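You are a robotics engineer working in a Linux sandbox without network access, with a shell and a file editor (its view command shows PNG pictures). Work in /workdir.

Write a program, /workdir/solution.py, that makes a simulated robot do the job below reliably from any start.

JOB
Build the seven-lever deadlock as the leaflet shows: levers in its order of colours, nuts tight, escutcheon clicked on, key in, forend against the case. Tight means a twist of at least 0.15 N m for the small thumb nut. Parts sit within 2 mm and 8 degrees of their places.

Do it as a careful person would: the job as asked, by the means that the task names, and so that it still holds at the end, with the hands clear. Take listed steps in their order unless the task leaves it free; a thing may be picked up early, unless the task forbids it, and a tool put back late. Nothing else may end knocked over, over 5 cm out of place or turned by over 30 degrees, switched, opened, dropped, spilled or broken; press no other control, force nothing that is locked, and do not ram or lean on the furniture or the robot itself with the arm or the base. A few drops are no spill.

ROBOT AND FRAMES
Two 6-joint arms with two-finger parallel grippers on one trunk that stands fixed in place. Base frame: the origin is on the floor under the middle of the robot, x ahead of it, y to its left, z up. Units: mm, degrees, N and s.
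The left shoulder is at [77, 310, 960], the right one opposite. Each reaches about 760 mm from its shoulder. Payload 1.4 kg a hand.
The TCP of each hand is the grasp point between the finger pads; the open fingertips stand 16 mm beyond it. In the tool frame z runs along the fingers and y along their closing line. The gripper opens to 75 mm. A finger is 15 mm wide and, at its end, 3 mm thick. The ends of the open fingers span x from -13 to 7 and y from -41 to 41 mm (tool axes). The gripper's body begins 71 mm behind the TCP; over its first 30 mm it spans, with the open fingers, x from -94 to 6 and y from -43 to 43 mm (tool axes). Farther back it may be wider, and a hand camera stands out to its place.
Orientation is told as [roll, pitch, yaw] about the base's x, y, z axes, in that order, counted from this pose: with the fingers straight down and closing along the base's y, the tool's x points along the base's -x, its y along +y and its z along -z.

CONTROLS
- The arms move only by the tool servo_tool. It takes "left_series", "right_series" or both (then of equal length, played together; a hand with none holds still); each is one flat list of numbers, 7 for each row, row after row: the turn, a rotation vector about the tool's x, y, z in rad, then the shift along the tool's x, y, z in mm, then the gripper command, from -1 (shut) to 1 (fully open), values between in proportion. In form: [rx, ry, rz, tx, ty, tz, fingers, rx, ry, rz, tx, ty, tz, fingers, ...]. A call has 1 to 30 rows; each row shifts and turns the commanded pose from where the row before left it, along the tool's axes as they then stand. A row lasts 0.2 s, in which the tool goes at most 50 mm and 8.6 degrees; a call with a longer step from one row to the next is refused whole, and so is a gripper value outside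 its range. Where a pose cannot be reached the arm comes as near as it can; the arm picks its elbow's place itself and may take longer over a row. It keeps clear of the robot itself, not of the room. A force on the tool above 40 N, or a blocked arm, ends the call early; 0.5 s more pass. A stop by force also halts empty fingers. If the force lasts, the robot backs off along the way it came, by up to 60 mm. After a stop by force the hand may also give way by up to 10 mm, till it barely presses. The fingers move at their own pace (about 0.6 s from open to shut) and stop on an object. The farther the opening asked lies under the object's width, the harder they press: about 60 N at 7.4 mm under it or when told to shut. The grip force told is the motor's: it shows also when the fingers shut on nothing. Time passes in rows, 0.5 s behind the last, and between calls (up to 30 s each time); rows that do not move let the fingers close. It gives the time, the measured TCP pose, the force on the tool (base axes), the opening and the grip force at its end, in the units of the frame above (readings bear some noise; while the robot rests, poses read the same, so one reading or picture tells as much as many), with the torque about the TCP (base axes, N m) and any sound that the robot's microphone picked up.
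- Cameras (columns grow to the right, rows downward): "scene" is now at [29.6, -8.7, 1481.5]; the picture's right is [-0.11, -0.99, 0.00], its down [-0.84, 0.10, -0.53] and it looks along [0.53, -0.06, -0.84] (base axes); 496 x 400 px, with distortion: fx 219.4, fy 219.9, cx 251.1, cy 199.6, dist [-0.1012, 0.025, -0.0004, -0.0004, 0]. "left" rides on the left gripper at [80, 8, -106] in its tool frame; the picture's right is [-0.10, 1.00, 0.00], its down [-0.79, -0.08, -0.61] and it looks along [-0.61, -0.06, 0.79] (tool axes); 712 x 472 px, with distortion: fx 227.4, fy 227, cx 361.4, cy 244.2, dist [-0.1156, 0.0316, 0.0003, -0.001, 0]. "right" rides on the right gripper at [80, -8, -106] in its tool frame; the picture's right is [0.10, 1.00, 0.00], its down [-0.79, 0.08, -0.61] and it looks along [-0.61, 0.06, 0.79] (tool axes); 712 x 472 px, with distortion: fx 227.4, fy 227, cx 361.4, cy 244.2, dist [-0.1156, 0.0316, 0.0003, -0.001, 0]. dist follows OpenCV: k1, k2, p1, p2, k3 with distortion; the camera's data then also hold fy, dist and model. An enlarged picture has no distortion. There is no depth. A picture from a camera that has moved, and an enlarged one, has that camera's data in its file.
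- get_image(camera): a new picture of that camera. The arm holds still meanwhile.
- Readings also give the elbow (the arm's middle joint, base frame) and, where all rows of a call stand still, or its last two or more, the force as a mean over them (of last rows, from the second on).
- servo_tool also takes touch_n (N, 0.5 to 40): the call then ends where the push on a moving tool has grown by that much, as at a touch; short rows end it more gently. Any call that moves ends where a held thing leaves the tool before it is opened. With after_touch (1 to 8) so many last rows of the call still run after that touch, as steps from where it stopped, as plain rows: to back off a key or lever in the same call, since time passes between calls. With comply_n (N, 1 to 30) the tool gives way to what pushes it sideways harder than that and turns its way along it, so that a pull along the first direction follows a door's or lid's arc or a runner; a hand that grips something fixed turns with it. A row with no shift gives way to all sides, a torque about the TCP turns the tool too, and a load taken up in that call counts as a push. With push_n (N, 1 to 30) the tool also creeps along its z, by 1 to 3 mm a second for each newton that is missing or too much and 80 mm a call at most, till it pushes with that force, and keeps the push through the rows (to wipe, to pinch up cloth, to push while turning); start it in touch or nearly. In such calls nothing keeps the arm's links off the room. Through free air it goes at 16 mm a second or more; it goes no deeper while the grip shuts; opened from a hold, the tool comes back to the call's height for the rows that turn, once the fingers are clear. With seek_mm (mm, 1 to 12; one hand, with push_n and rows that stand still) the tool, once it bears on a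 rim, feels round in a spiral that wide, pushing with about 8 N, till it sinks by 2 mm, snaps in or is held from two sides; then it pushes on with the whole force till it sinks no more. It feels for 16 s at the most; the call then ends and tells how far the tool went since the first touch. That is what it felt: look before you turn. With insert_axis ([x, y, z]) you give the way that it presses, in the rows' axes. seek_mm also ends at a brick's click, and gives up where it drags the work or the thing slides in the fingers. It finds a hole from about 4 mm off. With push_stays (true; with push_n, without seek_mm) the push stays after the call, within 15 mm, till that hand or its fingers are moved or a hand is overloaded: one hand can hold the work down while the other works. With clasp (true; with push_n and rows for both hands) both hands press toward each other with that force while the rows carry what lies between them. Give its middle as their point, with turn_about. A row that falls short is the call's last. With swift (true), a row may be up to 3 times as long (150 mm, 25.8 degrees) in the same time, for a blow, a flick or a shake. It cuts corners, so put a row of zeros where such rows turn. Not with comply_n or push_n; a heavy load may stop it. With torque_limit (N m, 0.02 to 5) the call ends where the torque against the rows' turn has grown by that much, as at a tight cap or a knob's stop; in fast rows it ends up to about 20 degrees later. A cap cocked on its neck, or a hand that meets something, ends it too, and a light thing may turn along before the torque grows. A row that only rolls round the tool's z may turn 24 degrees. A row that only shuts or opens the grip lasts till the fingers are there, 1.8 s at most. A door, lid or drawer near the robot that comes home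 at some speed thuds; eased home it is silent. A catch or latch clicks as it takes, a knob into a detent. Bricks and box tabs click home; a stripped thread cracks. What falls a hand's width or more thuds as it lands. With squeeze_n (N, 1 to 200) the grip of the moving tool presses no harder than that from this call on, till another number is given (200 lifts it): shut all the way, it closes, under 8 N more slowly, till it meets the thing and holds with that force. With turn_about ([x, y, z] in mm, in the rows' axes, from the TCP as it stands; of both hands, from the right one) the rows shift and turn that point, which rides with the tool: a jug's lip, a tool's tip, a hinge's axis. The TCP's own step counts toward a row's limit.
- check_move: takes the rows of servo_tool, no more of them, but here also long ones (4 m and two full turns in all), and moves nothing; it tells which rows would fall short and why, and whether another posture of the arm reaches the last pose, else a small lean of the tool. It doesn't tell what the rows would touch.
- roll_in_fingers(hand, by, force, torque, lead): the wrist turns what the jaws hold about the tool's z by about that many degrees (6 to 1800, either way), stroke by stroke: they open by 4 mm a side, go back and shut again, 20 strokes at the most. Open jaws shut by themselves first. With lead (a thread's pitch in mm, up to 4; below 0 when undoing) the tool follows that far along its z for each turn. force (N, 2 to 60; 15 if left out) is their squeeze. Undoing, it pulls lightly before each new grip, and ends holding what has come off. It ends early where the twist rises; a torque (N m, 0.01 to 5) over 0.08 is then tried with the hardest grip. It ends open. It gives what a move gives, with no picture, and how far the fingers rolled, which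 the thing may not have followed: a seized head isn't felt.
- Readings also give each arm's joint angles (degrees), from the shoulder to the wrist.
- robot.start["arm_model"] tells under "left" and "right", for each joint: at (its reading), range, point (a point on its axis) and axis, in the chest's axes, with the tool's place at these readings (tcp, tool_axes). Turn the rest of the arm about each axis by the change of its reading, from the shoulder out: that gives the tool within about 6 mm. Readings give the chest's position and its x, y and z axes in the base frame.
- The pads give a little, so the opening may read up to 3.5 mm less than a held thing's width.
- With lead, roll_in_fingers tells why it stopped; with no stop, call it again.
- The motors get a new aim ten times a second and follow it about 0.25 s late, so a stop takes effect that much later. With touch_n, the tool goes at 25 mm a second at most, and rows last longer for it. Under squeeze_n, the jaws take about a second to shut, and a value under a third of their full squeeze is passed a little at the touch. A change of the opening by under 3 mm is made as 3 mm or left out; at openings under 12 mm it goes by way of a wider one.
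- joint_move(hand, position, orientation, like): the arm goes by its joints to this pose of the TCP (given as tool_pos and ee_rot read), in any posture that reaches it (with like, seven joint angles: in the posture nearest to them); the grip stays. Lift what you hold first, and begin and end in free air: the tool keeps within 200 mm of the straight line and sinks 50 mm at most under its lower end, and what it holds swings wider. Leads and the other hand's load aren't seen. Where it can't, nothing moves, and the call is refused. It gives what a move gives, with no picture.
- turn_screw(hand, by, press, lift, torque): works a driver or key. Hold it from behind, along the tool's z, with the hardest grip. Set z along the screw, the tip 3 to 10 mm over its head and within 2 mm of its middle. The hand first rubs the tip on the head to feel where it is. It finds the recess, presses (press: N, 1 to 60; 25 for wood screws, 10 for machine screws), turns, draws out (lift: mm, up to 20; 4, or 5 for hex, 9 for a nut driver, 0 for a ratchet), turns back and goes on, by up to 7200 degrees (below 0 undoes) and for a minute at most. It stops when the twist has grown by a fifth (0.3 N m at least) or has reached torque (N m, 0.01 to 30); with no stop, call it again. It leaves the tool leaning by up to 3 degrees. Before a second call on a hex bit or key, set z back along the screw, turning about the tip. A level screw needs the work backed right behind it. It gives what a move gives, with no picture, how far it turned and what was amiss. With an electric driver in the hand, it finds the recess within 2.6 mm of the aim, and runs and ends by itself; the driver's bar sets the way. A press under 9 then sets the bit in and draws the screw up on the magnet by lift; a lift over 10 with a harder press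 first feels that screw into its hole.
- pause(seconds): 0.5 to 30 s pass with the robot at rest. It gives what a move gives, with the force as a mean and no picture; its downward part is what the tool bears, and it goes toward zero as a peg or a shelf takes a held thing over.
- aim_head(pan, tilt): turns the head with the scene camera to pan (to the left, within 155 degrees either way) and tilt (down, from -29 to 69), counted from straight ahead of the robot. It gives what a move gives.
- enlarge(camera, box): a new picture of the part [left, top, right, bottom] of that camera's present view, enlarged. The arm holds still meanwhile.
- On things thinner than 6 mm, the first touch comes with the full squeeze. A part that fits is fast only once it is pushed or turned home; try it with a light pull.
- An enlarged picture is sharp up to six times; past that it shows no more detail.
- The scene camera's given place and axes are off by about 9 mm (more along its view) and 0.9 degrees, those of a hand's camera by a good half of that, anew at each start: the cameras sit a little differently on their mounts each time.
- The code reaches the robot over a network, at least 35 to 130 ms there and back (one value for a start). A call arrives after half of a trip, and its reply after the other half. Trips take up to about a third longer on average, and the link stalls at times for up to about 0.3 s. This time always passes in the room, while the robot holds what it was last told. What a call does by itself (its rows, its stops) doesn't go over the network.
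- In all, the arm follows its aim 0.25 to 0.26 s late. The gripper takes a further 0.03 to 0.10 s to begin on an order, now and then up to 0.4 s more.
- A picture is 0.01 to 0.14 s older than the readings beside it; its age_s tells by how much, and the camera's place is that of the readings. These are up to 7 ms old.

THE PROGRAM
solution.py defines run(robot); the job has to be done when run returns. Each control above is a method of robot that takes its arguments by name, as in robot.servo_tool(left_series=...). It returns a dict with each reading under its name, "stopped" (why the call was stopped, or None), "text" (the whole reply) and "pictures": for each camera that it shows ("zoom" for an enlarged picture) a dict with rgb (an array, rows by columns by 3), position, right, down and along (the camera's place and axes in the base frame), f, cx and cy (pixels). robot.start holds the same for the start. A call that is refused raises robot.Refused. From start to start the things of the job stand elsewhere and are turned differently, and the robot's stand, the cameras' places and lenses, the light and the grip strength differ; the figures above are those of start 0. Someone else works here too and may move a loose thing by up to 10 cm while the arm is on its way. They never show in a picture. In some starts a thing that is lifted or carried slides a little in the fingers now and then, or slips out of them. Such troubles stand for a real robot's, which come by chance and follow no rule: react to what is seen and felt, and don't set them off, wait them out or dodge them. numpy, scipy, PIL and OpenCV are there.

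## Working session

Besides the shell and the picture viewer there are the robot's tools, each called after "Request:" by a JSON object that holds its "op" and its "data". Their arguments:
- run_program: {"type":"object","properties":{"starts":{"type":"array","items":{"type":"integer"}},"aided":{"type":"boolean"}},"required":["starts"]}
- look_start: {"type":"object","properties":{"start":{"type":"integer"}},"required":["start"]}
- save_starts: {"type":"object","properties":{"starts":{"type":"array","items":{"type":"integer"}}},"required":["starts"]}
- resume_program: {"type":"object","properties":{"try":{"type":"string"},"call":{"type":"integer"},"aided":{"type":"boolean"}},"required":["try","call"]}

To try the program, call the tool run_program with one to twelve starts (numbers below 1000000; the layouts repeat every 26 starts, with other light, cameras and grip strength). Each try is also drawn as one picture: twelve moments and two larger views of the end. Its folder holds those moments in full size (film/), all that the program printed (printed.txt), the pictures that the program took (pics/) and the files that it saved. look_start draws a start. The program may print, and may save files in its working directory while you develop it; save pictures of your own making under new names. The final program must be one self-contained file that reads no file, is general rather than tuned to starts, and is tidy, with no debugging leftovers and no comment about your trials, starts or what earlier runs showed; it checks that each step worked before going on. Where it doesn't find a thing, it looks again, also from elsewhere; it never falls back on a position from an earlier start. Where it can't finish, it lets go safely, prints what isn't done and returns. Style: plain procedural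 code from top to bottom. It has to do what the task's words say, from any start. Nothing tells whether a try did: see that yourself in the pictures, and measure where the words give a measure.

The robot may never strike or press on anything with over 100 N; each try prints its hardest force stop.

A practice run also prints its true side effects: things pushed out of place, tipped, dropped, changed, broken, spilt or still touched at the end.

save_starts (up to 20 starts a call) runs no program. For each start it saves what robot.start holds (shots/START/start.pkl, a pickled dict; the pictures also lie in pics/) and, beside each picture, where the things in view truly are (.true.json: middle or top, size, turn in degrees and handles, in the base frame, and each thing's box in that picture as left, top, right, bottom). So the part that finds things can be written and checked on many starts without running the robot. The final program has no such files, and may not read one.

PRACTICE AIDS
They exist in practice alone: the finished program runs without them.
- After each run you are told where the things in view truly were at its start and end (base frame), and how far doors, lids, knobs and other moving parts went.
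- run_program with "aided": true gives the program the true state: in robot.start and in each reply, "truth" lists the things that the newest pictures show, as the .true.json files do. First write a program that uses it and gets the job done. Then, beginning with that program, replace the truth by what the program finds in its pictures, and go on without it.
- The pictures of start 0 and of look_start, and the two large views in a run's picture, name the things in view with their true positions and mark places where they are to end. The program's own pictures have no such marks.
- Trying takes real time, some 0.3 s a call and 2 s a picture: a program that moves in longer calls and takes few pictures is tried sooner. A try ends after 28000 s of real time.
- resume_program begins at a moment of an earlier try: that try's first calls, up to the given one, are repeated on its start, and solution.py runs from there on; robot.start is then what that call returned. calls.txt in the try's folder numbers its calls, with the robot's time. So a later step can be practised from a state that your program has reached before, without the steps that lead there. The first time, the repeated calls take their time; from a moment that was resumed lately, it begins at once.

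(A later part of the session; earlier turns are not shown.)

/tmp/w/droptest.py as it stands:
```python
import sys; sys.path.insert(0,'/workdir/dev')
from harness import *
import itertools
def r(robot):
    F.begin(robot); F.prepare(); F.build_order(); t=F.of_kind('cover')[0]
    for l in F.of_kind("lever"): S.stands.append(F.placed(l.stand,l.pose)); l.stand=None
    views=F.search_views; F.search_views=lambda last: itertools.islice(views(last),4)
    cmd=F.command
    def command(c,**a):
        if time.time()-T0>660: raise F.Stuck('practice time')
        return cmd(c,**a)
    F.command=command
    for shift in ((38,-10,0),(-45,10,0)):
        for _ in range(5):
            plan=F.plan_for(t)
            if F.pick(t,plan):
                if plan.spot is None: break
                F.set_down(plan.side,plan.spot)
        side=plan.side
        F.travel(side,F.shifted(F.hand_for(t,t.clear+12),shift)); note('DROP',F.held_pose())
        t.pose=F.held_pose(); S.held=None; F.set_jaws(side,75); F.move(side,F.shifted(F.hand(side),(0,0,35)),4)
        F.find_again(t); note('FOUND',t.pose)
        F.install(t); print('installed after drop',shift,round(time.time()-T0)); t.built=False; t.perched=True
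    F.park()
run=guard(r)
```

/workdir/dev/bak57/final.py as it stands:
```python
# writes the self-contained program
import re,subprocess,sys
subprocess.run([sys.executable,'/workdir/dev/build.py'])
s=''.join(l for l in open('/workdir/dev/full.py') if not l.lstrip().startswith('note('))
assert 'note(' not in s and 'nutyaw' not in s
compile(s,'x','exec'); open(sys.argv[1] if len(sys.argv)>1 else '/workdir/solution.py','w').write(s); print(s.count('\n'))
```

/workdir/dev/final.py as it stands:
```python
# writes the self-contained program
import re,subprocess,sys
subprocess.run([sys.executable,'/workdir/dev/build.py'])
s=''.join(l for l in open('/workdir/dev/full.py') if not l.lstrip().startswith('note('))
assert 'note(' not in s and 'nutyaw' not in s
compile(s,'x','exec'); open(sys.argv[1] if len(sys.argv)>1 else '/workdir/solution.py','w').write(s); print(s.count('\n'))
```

Request:
{"op": "run_program", "data": {"starts": [188,196,178,187], "aided": true}}

```text
start 188: the program ran to its end; ended at 540 s after 232 calls; force stops 0; side effects: none; picture: runs/090_start188/film.png
truly, at the start (base frame, mm): deadlock slide middle [378.0, -59.0, 751.0], turned 177.0 degrees; key guide middle [411.0, -152.0, 751.0], turned 67.0 degrees; deadlock lever middle [444.0, 153.0, 759.0], turned 178.0 degrees; deadlock lever middle [567.0, 252.0, 759.0], turned 179.0 degrees; deadlock lever middle [453.0, 269.0, 759.0], turned 177.0 degrees; deadlock lever middle [571.0, 136.0, 759.0], turned -176.0 degrees; deadlock lever middle [439.0, 96.0, 759.0], turned 173.0 degrees; deadlock lever middle [448.0, 211.0, 759.0], turned 177.0 degrees; deadlock lever middle [569.0, 194.0, 759.0], turned -176.0 degrees; deadlock cover middle [594.0, -179.0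, 760.0], turned -104.0 degrees; deadlock key middle [664.0, -290.0, 781.0], turned -76.0 degrees; deadlock forend middle [639.0, -383.0, 763.0], turned -80.0 degrees; small thumb nut middle [436.0, -203.0, 745.0], turned 151.0 degrees; small thumb nut middle [491.0, -416.0, 745.0], turned -94.0 degrees; keyhole escutcheon middle [487.0, -193.0, 746.0], turned -112.0 degrees; cover rest middle [594.0, -179.0, 749.0], turned -104.0 degrees
truly, at the end (base frame, mm): deadlock slide middle [377.0, -59.0, 751.0], turned 177.0 degrees; key guide middle [411.0, -152.0, 751.0], turned 67.0 degrees; deadlock lever middle [444.0, 153.0, 759.0], turned 178.0 degrees; deadlock lever middle [567.0, 252.0, 759.0], turned 179.0 degrees; deadlock lever middle [453.0, 269.0, 759.0], turned 177.0 degrees; deadlock lever middle [571.0, 136.0, 759.0], turned -176.0 degrees; deadlock lever middle [439.0, 96.0, 759.0], turned 173.0 degrees; deadlock lever middle [448.0, 211.0, 759.0], turned 177.0 degrees; deadlock lever middle [569.0, 194.0, 759.0], turned -176.0 degrees; deadlock cover middle [536.0, -55.0, 790.0], turned -90.0 degrees; deadlock key middle [664.0, -290.0, 781.0], turned -76.0 degrees; deadlock forend middle [639.0, -383.0, 763.0], turned -80.0 degrees; small thumb nut middle [436.0, -203.0, 745.0], turned 151.0 degrees; small thumb nut middle [491.0, -416.0, 745.0], turned -94.0 degrees; keyhole escutcheon middle [487.0, -193.0, 746.0], turned -112.0 degrees; latch plate middle [435.0, -711.0, 760.0], turned 3.0 degrees
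installed after drop (38, -10, 0) 260
installed after drop (-45, 10, 0) 435

start 196: the program ran to its end; ended at 131 s after 70 calls; force stops 0; side effects: lev cover is still touched; picture: runs/090_start196/film.png
truly, at the start (base frame, mm): deadlock slide middle [416.0, -117.0, 751.0], turned -82.0 degrees; key guide middle [338.0, -15.0, 751.0], turned -57.0 degrees; deadlock lever middle [407.0, 122.0, 759.0], turned -174.0 degrees; deadlock lever middle [504.0, 236.0, 759.0], turned 178.0 degrees; deadlock lever middle [399.0, 238.0, 759.0], turned -175.0 degrees; deadlock lever middle [505.0, 120.0, 759.0], turned -177.0 degrees; deadlock lever middle [411.0, 65.0, 759.0], turned -179.0 degrees; deadlock lever middle [403.0, 180.0, 759.0], turned -175.0 degrees; deadlock lever middle [504.0, 178.0, 759.0], turned -177.0 degrees; deadlock cover middle [475.0, -240.0, 760.0], turned -90.0 degrees; deadlock key middle [554.0, -247.0, 781.0], turned -94.0 degrees; deadlock forend middle [574.0, -421.0, 763.0], turned -88.0 degrees; small thumb nut middle [346.0, -300.0, 745.0], turned -103.0 degrees; small thumb nut middle [493.0, -456.0, 745.0], turned -90.0 degrees; keyhole escutcheon middle [634.0, -287.0, 746.0], turned 159.0 degrees; cover rest middle [475.0, -240.0, 749.0], turned -90.0 degrees
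truly, at the end (base frame, mm): deadlock slide middle [416.0, -117.0, 751.0], turned -82.0 degrees; key guide middle [338.0, -15.0, 751.0], turned -57.0 degrees; deadlock lever middle [407.0, 122.0, 759.0], turned -174.0 degrees; deadlock lever middle [504.0, 236.0, 759.0], turned 178.0 degrees; deadlock lever middle [399.0, 238.0, 759.0], turned -175.0 degrees; deadlock lever middle [505.0, 120.0, 759.0], turned -177.0 degrees; deadlock lever middle [411.0, 65.0, 759.0], turned -179.0 degrees; deadlock lever middle [403.0, 180.0, 759.0], turned -175.0 degrees; deadlock lever middle [504.0, 178.0, 759.0], turned -177.0 degrees; deadlock cover middle [510.0, -80.0, 791.0], turned -91.0 degrees; deadlock key middle [554.0, -247.0, 781.0], turned -94.0 degrees; deadlock forend middle [574.0, -421.0, 763.0], turned -88.0 degrees; small thumb nut middle [346.0, -300.0, 745.0], turned -103.0 degrees; small thumb nut middle [493.0, -456.0, 745.0], turned -90.0 degrees; keyhole escutcheon middle [634.0, -287.0, 746.0], turned 159.0 degrees; cover rest middle [475.0, -240.0, 749.0], turned -90.0 degrees
, T, margin)
    ~~~~~~~^^^^^^^^^^^^^^^^^
  File "/workdir/dev/full.py", line 1014, in go_over
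    raise Stuck(f"the {side} arm is stopped on its way")
full.Stuck: the right arm is stopped on its way

start 178: the program ran to its end; ended at 410 s after 177 calls; force stops 0; side effects: none; picture: runs/090_start178/film.png
truly, at the start (base frame, mm): deadlock slide middle [484.0, -106.0, 751.0], turned -137.0 degrees; key guide middle [284.0, -146.0, 751.0], turned -156.0 degrees; deadlock lever middle [235.0, 71.0, 759.0], turned -166.0 degrees; deadlock lever middle [415.0, 200.0, 759.0], turned 167.0 degrees; deadlock lever middle [211.0, 185.0, 759.0], turned -167.0 degrees; deadlock lever middle [395.0, 86.0, 759.0], turned 172.0 degrees; deadlock lever middle [247.0, 14.0, 759.0], turned -171.0 degrees; deadlock lever middle [223.0, 128.0, 759.0], turned -167.0 degrees; deadlock lever middle [405.0, 143.0, 759.0], turned 172.0 degrees; deadlock cover middle [253.0, -237.0, 760.0], turned -125.0 degrees; deadlock key middle [510.0, -285.0, 781.0], turned -80.0 degrees; deadlock forend middle [475.0, -414.0, 763.0], turned -95.0 degrees; small thumb nut middle [419.0, -264.0, 745.0], turned -110.0 degrees; small thumb nut middle [379.0, -452.0, 745.0], turned -155.0 degrees; keyhole escutcheon middle [439.0, -341.0, 746.0], turned 125.0 degrees; cover rest middle [253.0, -237.0, 749.0], turned -125.0 degrees
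truly, at the end (base frame, mm): deadlock slide middle [484.0, -107.0, 751.0], turned -137.0 degrees; key guide middle [284.0, -146.0, 751.0], turned -156.0 degrees; deadlock lever middle [235.0, 71.0, 759.0], turned -166.0 degrees; deadlock lever middle [415.0, 200.0, 759.0], turned 167.0 degrees; deadlock lever middle [211.0, 185.0, 759.0], turned -167.0 degrees; deadlock lever middle [395.0, 86.0, 759.0], turned 172.0 degrees; deadlock lever middle [247.0, 14.0, 759.0], turned -171.0 degrees; deadlock lever middle [223.0, 128.0, 759.0], turned -167.0 degrees; deadlock lever middle [405.0, 143.0, 759.0], turned 172.0 degrees; deadlock cover middle [385.0, -55.0, 790.0], turned -90.0 degrees; deadlock key middle [510.0, -285.0, 781.0], turned -80.0 degrees; deadlock forend middle [475.0, -414.0, 763.0], turned -95.0 degrees; small thumb nut middle [419.0, -264.0, 745.0], turned -110.0 degrees; small thumb nut middle [379.0, -452.0, 745.0], turned -155.0 degrees; keyhole escutcheon middle [439.0, -341.0, 746.0], turned 125.0 degrees; forend stand middle [475.0, -414.0, 747.0], turned -95.0 degrees
installed after drop (38, -10, 0) 313
installed after drop (-45, 10, 0) 394

start 187: the program ran to its end; ended at 129 s after 64 calls; force stops 0; side effects: none; picture: runs/090_start187/film.png
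truly, at the start (base frame, mm): deadlock slide middle [385.0, -352.0, 751.0], turned 12.0 degrees; key guide middle [311.0, 86.0, 751.0], turned 134.0 degrees; deadlock lever middle [318.0, 354.0, 759.0], turned 166.0 degrees; deadlock lever middle [500.0, 363.0, 759.0], turned 175.0 degrees; deadlock lever middle [350.0, 466.0, 759.0], turned 165.0 degrees; deadlock lever middle [496.0, 247.0, 759.0], turned 180.0 degrees; deadlock lever middle [301.0, 299.0, 759.0], turned 161.0 degrees; deadlock lever middle [334.0, 410.0, 759.0], turned 165.0 degrees; deadlock lever middle [498.0, 305.0, 759.0], turned 180.0 degrees; deadlock cover middle [343.0, -68.0, 760.0], turned -67.0 degrees; deadlock key middle [529.0, -42.0, 781.0], turned -58.0 degrees; deadlock forend middle [668.0, -199.0, 763.0], turned -80.0 degrees; small thumb nut middle [228.0, -173.0, 745.0], turned 20.0 degrees; small thumb nut middle [522.0, -254.0, 745.0], turned -120.0 degrees; keyhole escutcheon middle [401.0, -196.0, 746.0], turned -95.0 degrees; cover rest middle [343.0, -68.0, 749.0], turned -67.0 degrees
truly, at the end (base frame, mm): deadlock slide middle [385.0, -352.0, 751.0], turned 12.0 degrees; key guide middle [311.0, 86.0, 751.0], turned 134.0 degrees; deadlock lever middle [318.0, 354.0, 759.0], turned 166.0 degrees; deadlock lever middle [500.0, 363.0, 759.0], turned 175.0 degrees; deadlock lever middle [350.0, 466.0, 759.0], turned 165.0 degrees; deadlock lever middle [496.0, 247.0, 759.0], turned 180.0 degrees; deadlock lever middle [301.0, 299.0, 759.0], turned 161.0 degrees; deadlock lever middle [334.0, 410.0, 759.0], turned 165.0 degrees; deadlock lever middle [498.0, 305.0, 759.0], turned 180.0 degrees; deadlock cover middle [500.0, 38.0, 747.0], turned -114.0 degrees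; deadlock key middle [529.0, -42.0, 781.0], turned -58.0 degrees; deadlock forend middle [668.0, -199.0, 763.0], turned -80.0 degrees; small thumb nut middle [228.0, -173.0, 745.0], turned 20.0 degrees; small thumb nut middle [522.0, -254.0, 745.0], turned -120.0 degrees; keyhole escutcheon middle [401.0, -196.0, 746.0], turned -95.0 degrees; key stand middle [526.0, -44.0, 754.0], turned -58.0 degrees
            ~~~~~~^^^^^^^^^^^^^^^^^^^^^^^
  File "/workdir/dev/full.py", line 752, in glide
    done = send(side, aims)
  File "/workdir/dev/full.py", line 735, in send
    raise Slipped
full.Slipped
```

```bash
cd /workdir; cp solution.py /tmp/w/droptest.py; cp dev/final_088.py solution.py; for s in 188 196 178 187; do echo == $s; sed -n '/DROP/,$p' runs/090_start$s/log.txt | grep "DROP\|found again\|plan \|gripped\|set down\|seated\|nudge\|Stuck\|!\|way out\|locate" | cut -c1-140 | head -50; done
```

```text
== 188
62 114s v19 DROP [577.6 -68.9 815.5|-0.2 0.0 -90.6]
69 133s v21 found again cover [623.7 -95.7 744.0|125.7 -128.8 -0.0] False
69 133s v21 plan cover right [-30.7 -8.9 -12.0|31.3 -31.3 86.0] 34.39 inf 50.60 [510.0 -300.0 744.0|155.9 -90.0 -0.0]
71 141s v22 locate cover (0.49) [0.4 5.9 0.1|0.0 0.0 -0.9]
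71 141s v22 plan cover right [-30.7 -9.3 -12.3|29.0 -29.0 86.6] 43.30 inf 50.60 [510.0 -300.0 744.0|155.9 -90.0 -0.0]
73 145s v23 locate cover (0.61) [0.7 -5.4 -0.0|-0.0 0.1 0.3]
83 176s v23 gripped 37.70 38.60
90 192s v23 set down cover [-2.0 -2.8 2.9|0.3 -0.8 -0.3]
94 199s v23 plan cover right [-30.4 0.0 -12.4|-54.1 0.0 -171.7] 1.09 inf 75 [509.5 -301.9 788.5|-49.3 64.2 63.1]
96 207s v24 locate cover (0.80) [-0.4 -2.3 -1.1|-0.5 -0.1 0.3]
103 226s v24 gripped 56.90 58
112 253s v24 set down cover [1.1 2.0 -1.7|-0.1 0.4 0.4]
120 274s v26 found again cover [504.1 -336.3 740.0|0.0 0.0 71.4] False
120 274s v26 plan cover right [4.4 0.0 16.6|-0.0 -156.0 -0.0] 1.12 0.85 75 None
123 284s v27 locate cover (0.83) [1.3 -0.7 1.6|0.1 0.5 0.5]
127 290s v27 gripped 57.20 58
142 317s v32 seated cover 0.68 0.68 [0.5 0.2 0.6|0.3 1.1 -0.3]
144 319s v33 locate cover (0.77) [-0.0 0.4 1.4|-0.2 0.0 -0.0]
150 336s v33 gripped 56.90 58
150 336s v33 way out [24.  0.  0.]
154 344s v34 DROP [495.5 -49.3 813.7|-0.4 -0.1 -90.8]
161 363s v36 found again cover [425.7 -49.1 744.0|142.1 -110.5 -0.0] False
161 363s v36 plan cover right [30.4 0.0 -12.4|0.0 -35.0 0.0] 5.09 inf 75 [509.5 -301.9 788.5|-68.3 -52.4 -87.4]
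163 372s v37 locate cover (0.62) [-6.8 -0.7 -0.3|-0.8 -1.8 -0.7]
163 372s v37 plan cover right [-25.4 0.0 -12.4|0.0 -0.0 0.0] 0.00 inf 75 [480.0 -300.0 744.0|142.8 109.6 0.0]
165 377s v38 locate cover (0.61) [5.1 1.0 3.8|-0.0 -0.2 0.8]
171 391s v38 gripped 57.50 58
179 415s v38 set down cover [0.3 -1.6 1.7|0.3 0.0 -0.0]
182 419s v38 plan cover right [-30.6 0.0 -12.3|0.0 32.0 0.0] 0.82 inf 75 [478.6 -328.6 787.8|28.6 69.0 -38.6]
184 424s v39 locate cover (0.88) [0.1 0.9 -1.8|0.1 0.3 1.3]
191 442s v39 gripped 57.20 58
200 468s v39 set down cover [1.2 2.7 2.4|0.2 -0.7 1.1]
209 492s v41 found again cover [468.9 -307.7 740.0|0.0 0.0 -45.5] False
209 492s v41 plan cover right [2.5 0.0 16.7|-0.0 -168.0 -0.0] 0.48 2.35 75 None
211 496s v42 locate cover (0.79) [-2.0 0.6 0.1|-0.2 0.3 0.2]
215 503s v42 gripped 57.20 58
231 532s v47 seated cover 0.73 0.73 [-0.3 0.6 0.2|0.1 -0.2 -0.1]
== 196
    F.travel(side,F.shifted(F.hand_for(t,t.clear+12),shift)); note('DROP',F.held_pose())
    raise Stuck(f"the {side} arm is stopped on its way")
full.Stuck: the right arm is stopped on its way
== 178
63 122s v19 DROP [425.8 -66.4 814.4|-0.2 0.0 -90.9]
88 211s v23 found again cover [433.9 -70.6 764.4|-41.9 42.0 -83.0] True
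88 211s v23 plan cover right [26.7 -21.9 15.6|-100.2 100.2 42.5] 41.60 inf 58.60 [330.0 -330.0 740.0|-0.0 -0.0 -165.0]
90 228s v24 locate cover (0.66) [0.1 0.6 -1.0|-1.2 0.0 -0.3]
90 228s v24 plan cover right [26.7 -22.3 15.3|-98.2 98.2 44.7] 47.40 inf 58.60 [510.0 90.0 740.0|-0.0 -0.0 -105.0]
92 231s v25 locate cover (0.70) [-0.2 0.7 -0.4|0.1 -0.1 0.5]
97 244s v25 gripped 45.70 46.60
102 255s v25 set down cover [-3.3 2.6 1.0|-0.3 -0.5 0.2]
106 262s v25 plan cover left [-1.3 0.0 17.0|0.0 170.0 0.0] 0.54 0.00 75 None
109 274s v26 locate cover (0.63) [3.2 -1.3 0.5|-0.0 -0.0 -0.4]
113 280s v26 gripped 57.10 58
128 303s v31 seated cover 0.55 0.55 [-0.1 0.5 0.4|0.0 -0.2 0.0]
130 304s v32 locate cover (0.65) [2.0 -0.0 -2.0|0.4 -0.8 0.1]
133 310s v32 gripped 57.20 58
133 310s v32 way out [24.  0.  0.]
137 318s v33 DROP [343.0 -47.7 820.4|-0.3 -0.3 -90.8]
144 335s v35 found again cover [293.0 -53.0 740.0|-0.0 -0.0 -111.5] False
144 335s v35 plan cover left [-1.3 0.0 17.0|0.0 170.0 0.0] 0.40 0.00 75 None
146 343s v36 locate cover (0.35) [3.6 1.4 3.6|-0.2 0.3 0.6]
147 343s v37 locate cover (0.38) [2.2 1.5 6.0|-0.0 0.2 -0.5]
153 365s v39 found again cover [293.3 -53.3 740.0|-0.0 -0.0 -111.4] False
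153 365s v39 plan cover left [-1.3 0.0 17.0|0.0 170.0 0.0] 1.40 0.00 70 None
155 369s v40 locate cover (0.35) [4.4 0.5 2.3|-0.1 0.0 1.7]
156 369s v41 locate cover (0.41) [3.0 0.4 5.8|-0.1 0.2 1.2]
162 384s v41 gripped 57.20 58
176 404s v46 seated cover 0.56 0.56 [-0.3 -0.1 0.2|-0.1 0.0 -0.1]
== 187
    F.travel(side,F.shifted(F.hand_for(t,t.clear+12),shift)); note('DROP',F.held_pose())
```

```bash
cd /workdir; grep -v "^  " runs/090_start196/log.txt | tail -16 | cut -c1-420; tail -8 runs/090_start196/glide.txt | cut -c1-330; sed -n 716,760p solution.py; sed -n 984,1016p solution.py; python3 - <<'E'
import cv2
im=cv2.imread('/workdir/runs/090_start196/film.png'); cv2.imwrite('/workdir/pics/m.png',cv2.resize(im[600:],None,fx=1.4,fy=1.4))
E
```

```text
33 35s v8 sight left case True
35 39s v9 sight left case True
37 46s v10 sight left case True
39 52s v11 sight left lever True
41 56s v12 sight left lever True
44 66s v13 sight right case True
46 73s v14 sight right case True
49 84s v15 sight right case True
51 93s v16 sight right key True
53 99s v17 sight right lever True
55 106s v18 locate cover (0.61 0.55) [-0.4 2.9 -4.2|0.1 -0.2 -0.6]
57 110s v18 at grip [0.3 0.4 -0.1|-0.2 0.1 0.0]
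58 112s v18 gripped 57.40 58
60 114s v19 in hand cover 0.55 [-1.7 -0.4 2.7|0.8 -0.8 0.1]
Traceback (most recent call last):
full.Stuck: the right arm is stopped on its way
56 r 5 F q [  9.00  46.00  84.00  48.00  73.00 -83.00] sag [ 0.20 -0.00  0.60  0.00 -0.10  0.00] err [ 0.08  0.02  0.06 -0.00  0.13 -0.01] lag [-0.22  0.36  0.26 -0.25 -0.31  0.27] mm [-0.50  0.20 -0.40] f [-1.00  1.00 -0.00]
57 r 6 F q [  9.00  48.00  84.00  46.00  73.00 -83.00] sag [ 0.30  0.10  0.60  0.10 -0.20  0.00] err [ 0.00  0.07 -0.13  0.23  0.11 -0.02] lag [-0.14  0.31  0.45 -0.48 -0.29  0.28] mm [-0.30 -0.40 -0.00] f [ 0.00 -1.00 -0.00]
59 r 6 F q [  9.00  46.00  84.00  48.00  73.00 -83.00] sag [ 0.40  0.40  1.50 -0.00 -0.30  0.10] err [-0.20  0.26  0.02 -0.16 -0.33  0.01] lag [ 0.06 -0.64 -0.34  0.41  0.15  0.25] mm [-0.20 -0.60 -2.00] f [ 0.00  1.00 -1.00]
62 r 17 F q [ 27.00  73.00  28.00  78.00  74.00 -64.00] sag [ 0.00  0.00  0.00  0.00  0.00  0.00] err [-0.00 -4.64 14.00 -4.33  0.07  0.11] lag [ 0.01  1.94 -0.98  1.91  0.08  0.12] mm [-19.00  -9.90 -20.00] f [-1.00  0.00  2.00]
63 r 3 F q [ 27.00  73.00  27.00  79.00  74.00 -64.00] sag [ 1.50  0.30  6.70  0.20 -0.30 -0.00] err [ 0.14 -1.53  6.52 -4.18  0.09  0.10] lag [ 0.00  1.91 -0.35  1.96  0.09  0.16] mm [ -3.30  -0.60 -14.90] f [-5.00 -2.00  3.00]
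66 r 8 F q [ 27.00  76.00  21.00  82.00  73.00 -65.00] sag [ 0.00  0.00  0.00  0.00  0.00  0.00] err [-0.07 -1.27  7.16 -0.59 -0.07 -0.44] lag [ 0.08 -3.11  6.48 -3.38  0.14 -0.09] mm [-17.00  -9.40 -19.70] f [-2.00 -1.00 -0.00]
67 r 3 F q [ 27.00  74.00  25.00  79.00  74.00 -65.00] sag [-0.60 -0.20  7.20  0.00  0.10 -0.00] err [ 0.02 -3.61 11.00 -7.55  0.10 -0.03] lag [ 0.02  3.23  2.01  1.59 -0.03 -0.23] mm [  1.30   0.50 -16.10] f [ 4.00  2.00  9.00]
70 r 8 F q [ 27.00  75.00  24.00  81.00  74.00 -64.00] sag [ 0.00  0.00  0.00  0.00  0.00  0.00] err [ 0.12 -2.70  9.94 -1.26  0.20  0.18] lag [-0.05 -1.35  3.24 -1.44 -0.02 -0.04] mm [-21.40 -10.40 -19.10] f [ 4.00  2.00  0.00]
        return [aim_pose(side, b)]
    return steps(side, a, (a + b) / 2) + steps(side, (a + b) / 2, b)


def send(side, aims, **options):
    """Plays aims as rows; False where the arm was stopped or fell short."""
    arm = S.arms[side]
    rows, last, C = [], arm.aim, aim_pose(side, arm.aim)
    for aim in aims:
        for T in steps(side, last, aim):
            D, C = inv(C) @ T, T
            rows.append([*np.radians(rotvec(D[:3, :3])), *D[:3, 3], arm.opening / 37.5 - 1])
        last = aim
    for k in range(0, len(rows), 30):
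        reply = command("servo_tool", **{side + "_series": np.ravel(rows[k:k + 30]).tolist()}, **options)
        gone = S.held is not None and ("left the tool" in reply["text"] or reply[S.working + "_opening"] < 0.4 * S.width)
        if gone or reply["stopped"] or "out of reach" in reply["text"]:
            arm.aim, arm.lost = np.r_[read_joints(side), np.zeros(6)], True
            if gone:
                raise Slipped
            return False
    arm.aim = last
    return True


def glide(side, goals, free=True, extra=0.0):
    """Leads the arm through true joint angles, aiming ahead of them by the joints' friction and sag, and by extra.

    False where it was stopped, or was held back on a way that should be free.
    """
    arm = S.arms[side]
    q, aims = joints(side), []
    for goal, more in zip(goals, np.broadcast_to(extra, (len(goals), 6))):
        arm.way = np.clip(arm.way + (goal - q) / 0.04, -1, 1)
        aims.append(aim_for(side, goal + arm.way * FRICTION + more))
        q = goal
    done = send(side, aims)
    if done and free:
        if gap(hand(side), forward(side, q))[0] > 18:
            arm.sag, arm.lost = np.zeros(6), True
            send(side, [aim_for(side, joints(side))] * 2)
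            return False
        learn_sag(side, q, 0.45)
    return done

    laden = S.held is not None and side == S.working
    load = apply(S.in_hand, surface(S.held.shape["quads"], 8.0)) if laden else np.zeros((1, 3))
    for height in TABLE + np.arange(20, 320, 15):
        A, B = (shifted(P, (0, 0, max(height - P[2, 3], 0))) for P in (start, T))
        a, b = (np.clip(inverse(side, P, Q_LOW[2] + 4), Q_LOW + 4, Q_HIGH - 4) for P in (A, B))
        mm, degrees = gap(A, B)
        shares = np.r_[0, eased(2 * int(max(mm / (18 if laden else 24), degrees / 4.5, abs(b - a).max() / 5)) + 4)]
        poses = np.array([forward(side, a + s * (b - a)) for s in shares])
        room = np.array([min(hand_room(maps, P, opening, "wide"), headroom(maps["wide"], apply(P, load))) - margin for P in poses])
        if room.min() > 0:
            break
    if laden:
        room[[0, -1]] = np.minimum(room[[0, -1]], ((A - start)[2, 3], (B - T)[2, 3]))
        apart = np.linalg.norm(poses[:, None, :2, 3] - poses[:, :2, 3], axis=2)
        poses[:, 2, 3] -= (room.clip(0) + 0.8 * (apart - 15).clip(0)).min(1)
    up, down = (line(side, P, Q, 14) if gap(P, Q)[0] > 1 else [] for P, Q in ((start, poses[0]), (poses[-1], T)))
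    return up + [inverse(side, P) for P in poses[2::2]] + down


def go_over(side, T, margin):
    """Takes the hand, and what it holds, over everything to T."""
    arm = S.arms[side]
    arm.offset = arm.usual
    for _ in range(3):
        if arm.lost:
            arm.lost = False
            glide(side, line(side, hand(side), shifted(hand(side), (0, 0, 15)), 8))
            anchor(side)
        if glide(side, way_over(side, hand(side), T, margin)):
            return
    raise Stuck(f"the {side} arm is stopped on its way")
```

View /workdir/pics/m.png

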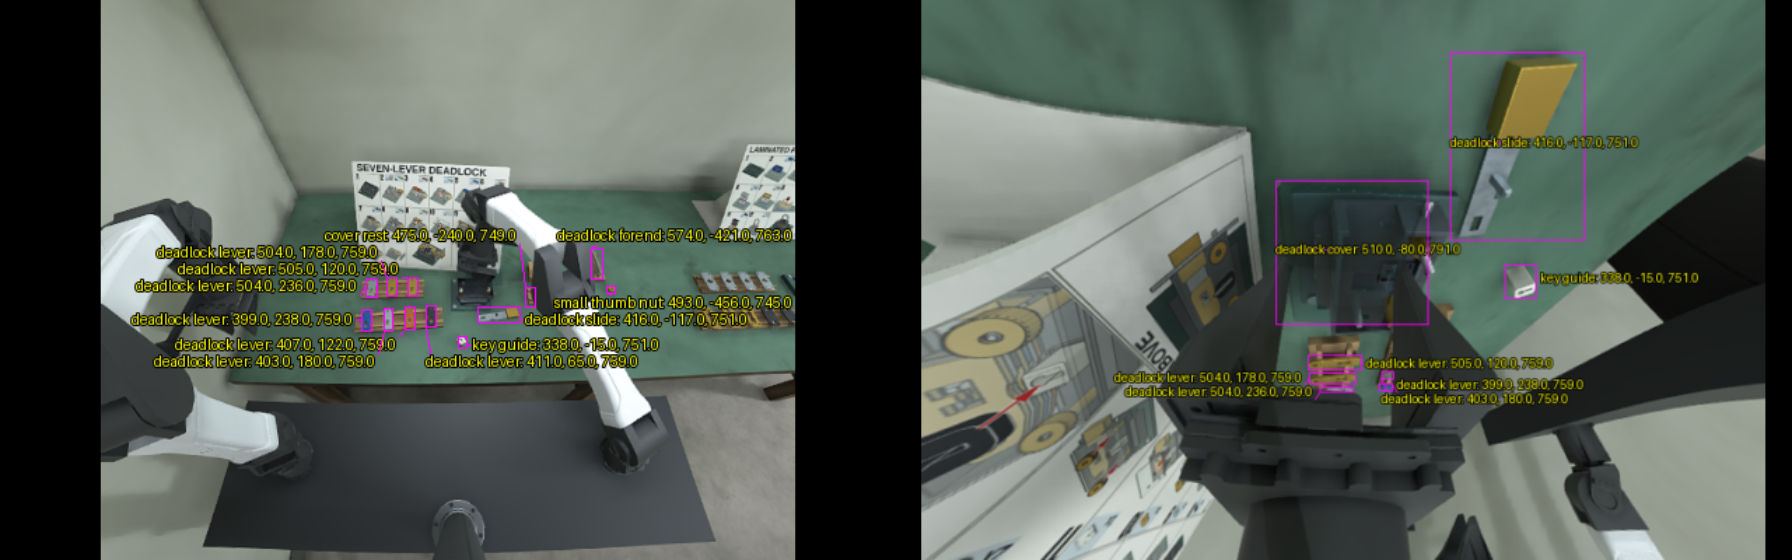

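```bash
cd /workdir && python3 dev/final.py && cp solution.py dev/final_091.py && diff dev/final_088.py solution.py; python3 -c "import solution; print('imports ok')"; grep -n "note(\|open(\|pickle\|/workdir" solution.py
```

```text
2574 lines
2542
424c424
<     return {"rgb": rgb, "size": size, "f": pic["f"], "c": np.array([pic["cx"], pic["cy"]]), "pose": camera_pose(pic),
---
>     return {"rgb": rgb, "size": size, "f": pic["f"], "c": np.array([pic["cx"], pic["cy"]]), "pose": camera_pose(pic), "gain": 1,
495c495
<     e = across(cv2.remap(view["coarse" if reach > 3 else "fine"], at[..., 0], at[..., 1], cv2.INTER_LINEAR), n[:, :1], n[:, 1:])
---
>     e = view["gain"] * across(cv2.remap(view["coarse" if reach > 3 else "fine"], at[..., 0], at[..., 1], cv2.INTER_LINEAR), n[:, :1], n[:, 1:])
592c592
<         e = across(tensor, np.float32(np.cos(a)), np.float32(np.sin(a))) ** 2
---
>         e = (view["gain"] * across(tensor, np.float32(np.cos(a)), np.float32(np.sin(a)))) ** 2
1361a1362,1372
> def tuned_to(thing, view):
>     """The view with faint edges counting for more, where the thing is the clear cover off its stand."""
>     return {**view, "gain": 2} if thing.kind == "cover" and thing.stand is None else view
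> 
> 
> def overhangs(top, points):
>     """Whether the middle of a part's points lies outside all that could bear them."""
>     borne = np.float32(points[points[:, 2] - heights_at(top, points) < 18, :2])
>     return len(borne) < 3 or cv2.pointPolygonTest(cv2.convexHull(borne), points.mean(0)[:2], True) < -5
> 
> 
1413c1424
<         C, hide = inv(view["pose"]), screens(view, near(L[:3, 3], thing))
---
>         view, C, hide = tuned_to(thing, view), inv(view["pose"]), screens(view, near(L[:3, 3], thing))
1461c1472
<     top, known = maps["tight"], known_marks(view, thing)
---
>     top, known, view = maps["tight"], known_marks(view, thing), tuned_to(thing, view)
1469c1480
<         """Whether the pose is that of another part of the kind, shows another colour, or fits any straight edge, block or lever rack."""
---
>         """Whether the pose is that of another part of the kind, shows another colour, would topple, or fits any straight edge, block or rack."""
1478c1489
<             return any(np.linalg.norm((W[:3, 3] - rack)[:2]) < 38 for rack in racks)
---
>             return any(np.linalg.norm((W[:3, 3] - rack)[:2]) < 38 for rack in racks) or overhangs(maps["wide"], apply(W, own))
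1487a1499
>         screened = np.concatenate([hide, screens(view, near(W[:3, 3], thing))]) if thing.kind == "cover" else hide
1490,1491c1502,1503
<             T, score = refine(view, shape, L, L, (sway, sway, 5, 5, 5, 6), hide)
<             P, shown = view["pose"] @ T, len(outline(view, shape, T, hide)[0])
---
>             T, score = refine(view, shape, L, L, (sway, sway, 5, 5, 5, 6), screened)
>             P, shown = view["pose"] @ T, len(outline(view, shape, T, screened)[0])
1493c1505
<             if borne and score > least_score(thing) and shown_share(view, shape, T, hide) > 0.5 and not misleads(P @ rest):
---
>             if borne and score > least_score(thing) and shown_share(view, shape, T, screened) > 0.5 and not misleads(P @ rest):
1496c1508,1509
<                 if even > 0.4 and weakest_share(view, shape, T, hide) > 0.55 * score and own_share(view, shape, T, hide, known) > 0.6 * score:
---
>                 distinct = own_share(view, shape, T, screened, known) > (0.8 if thing.kind == "cover" else 0.6) * score
>                 if even > 0.4 and distinct and weakest_share(view, shape, T, screened) > 0.55 * score:
1669a1683,1684
> # Last resorts of the same form, which only serve to carry a part to free room: between the cover's window and one of its ends.
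> MAKESHIFTS = {"cover": [(26.7, POCKET[1], -1.5, "x", 46.6, 30), (-30.7, POCKET[1], -1.5, "x", 38.6, 31)]}
1722c1737,1740
<     for x, y, tip, axis, width, cost in sites_of(thing, rest):
---
>     makeshifts = [(*apply(rest, (x, y, 0))[:2], *more) for x, y, *more in MAKESHIFTS.get(thing.kind, []) if fine]
>     for site in sites_of(thing, rest) + makeshifts:
>         x, y, tip, axis, width, cost = site
>         seats = (upright or thing.kind == "key") and site not in makeshifts
1728c1746
<                                           grounded=0 < low < 0.5, seats=(upright or thing.kind == "key") and not twist) for twist in twists]
---
>                                           grounded=0 < low < 0.5, seats=seats and not twist) for twist in twists]
imports ok
```

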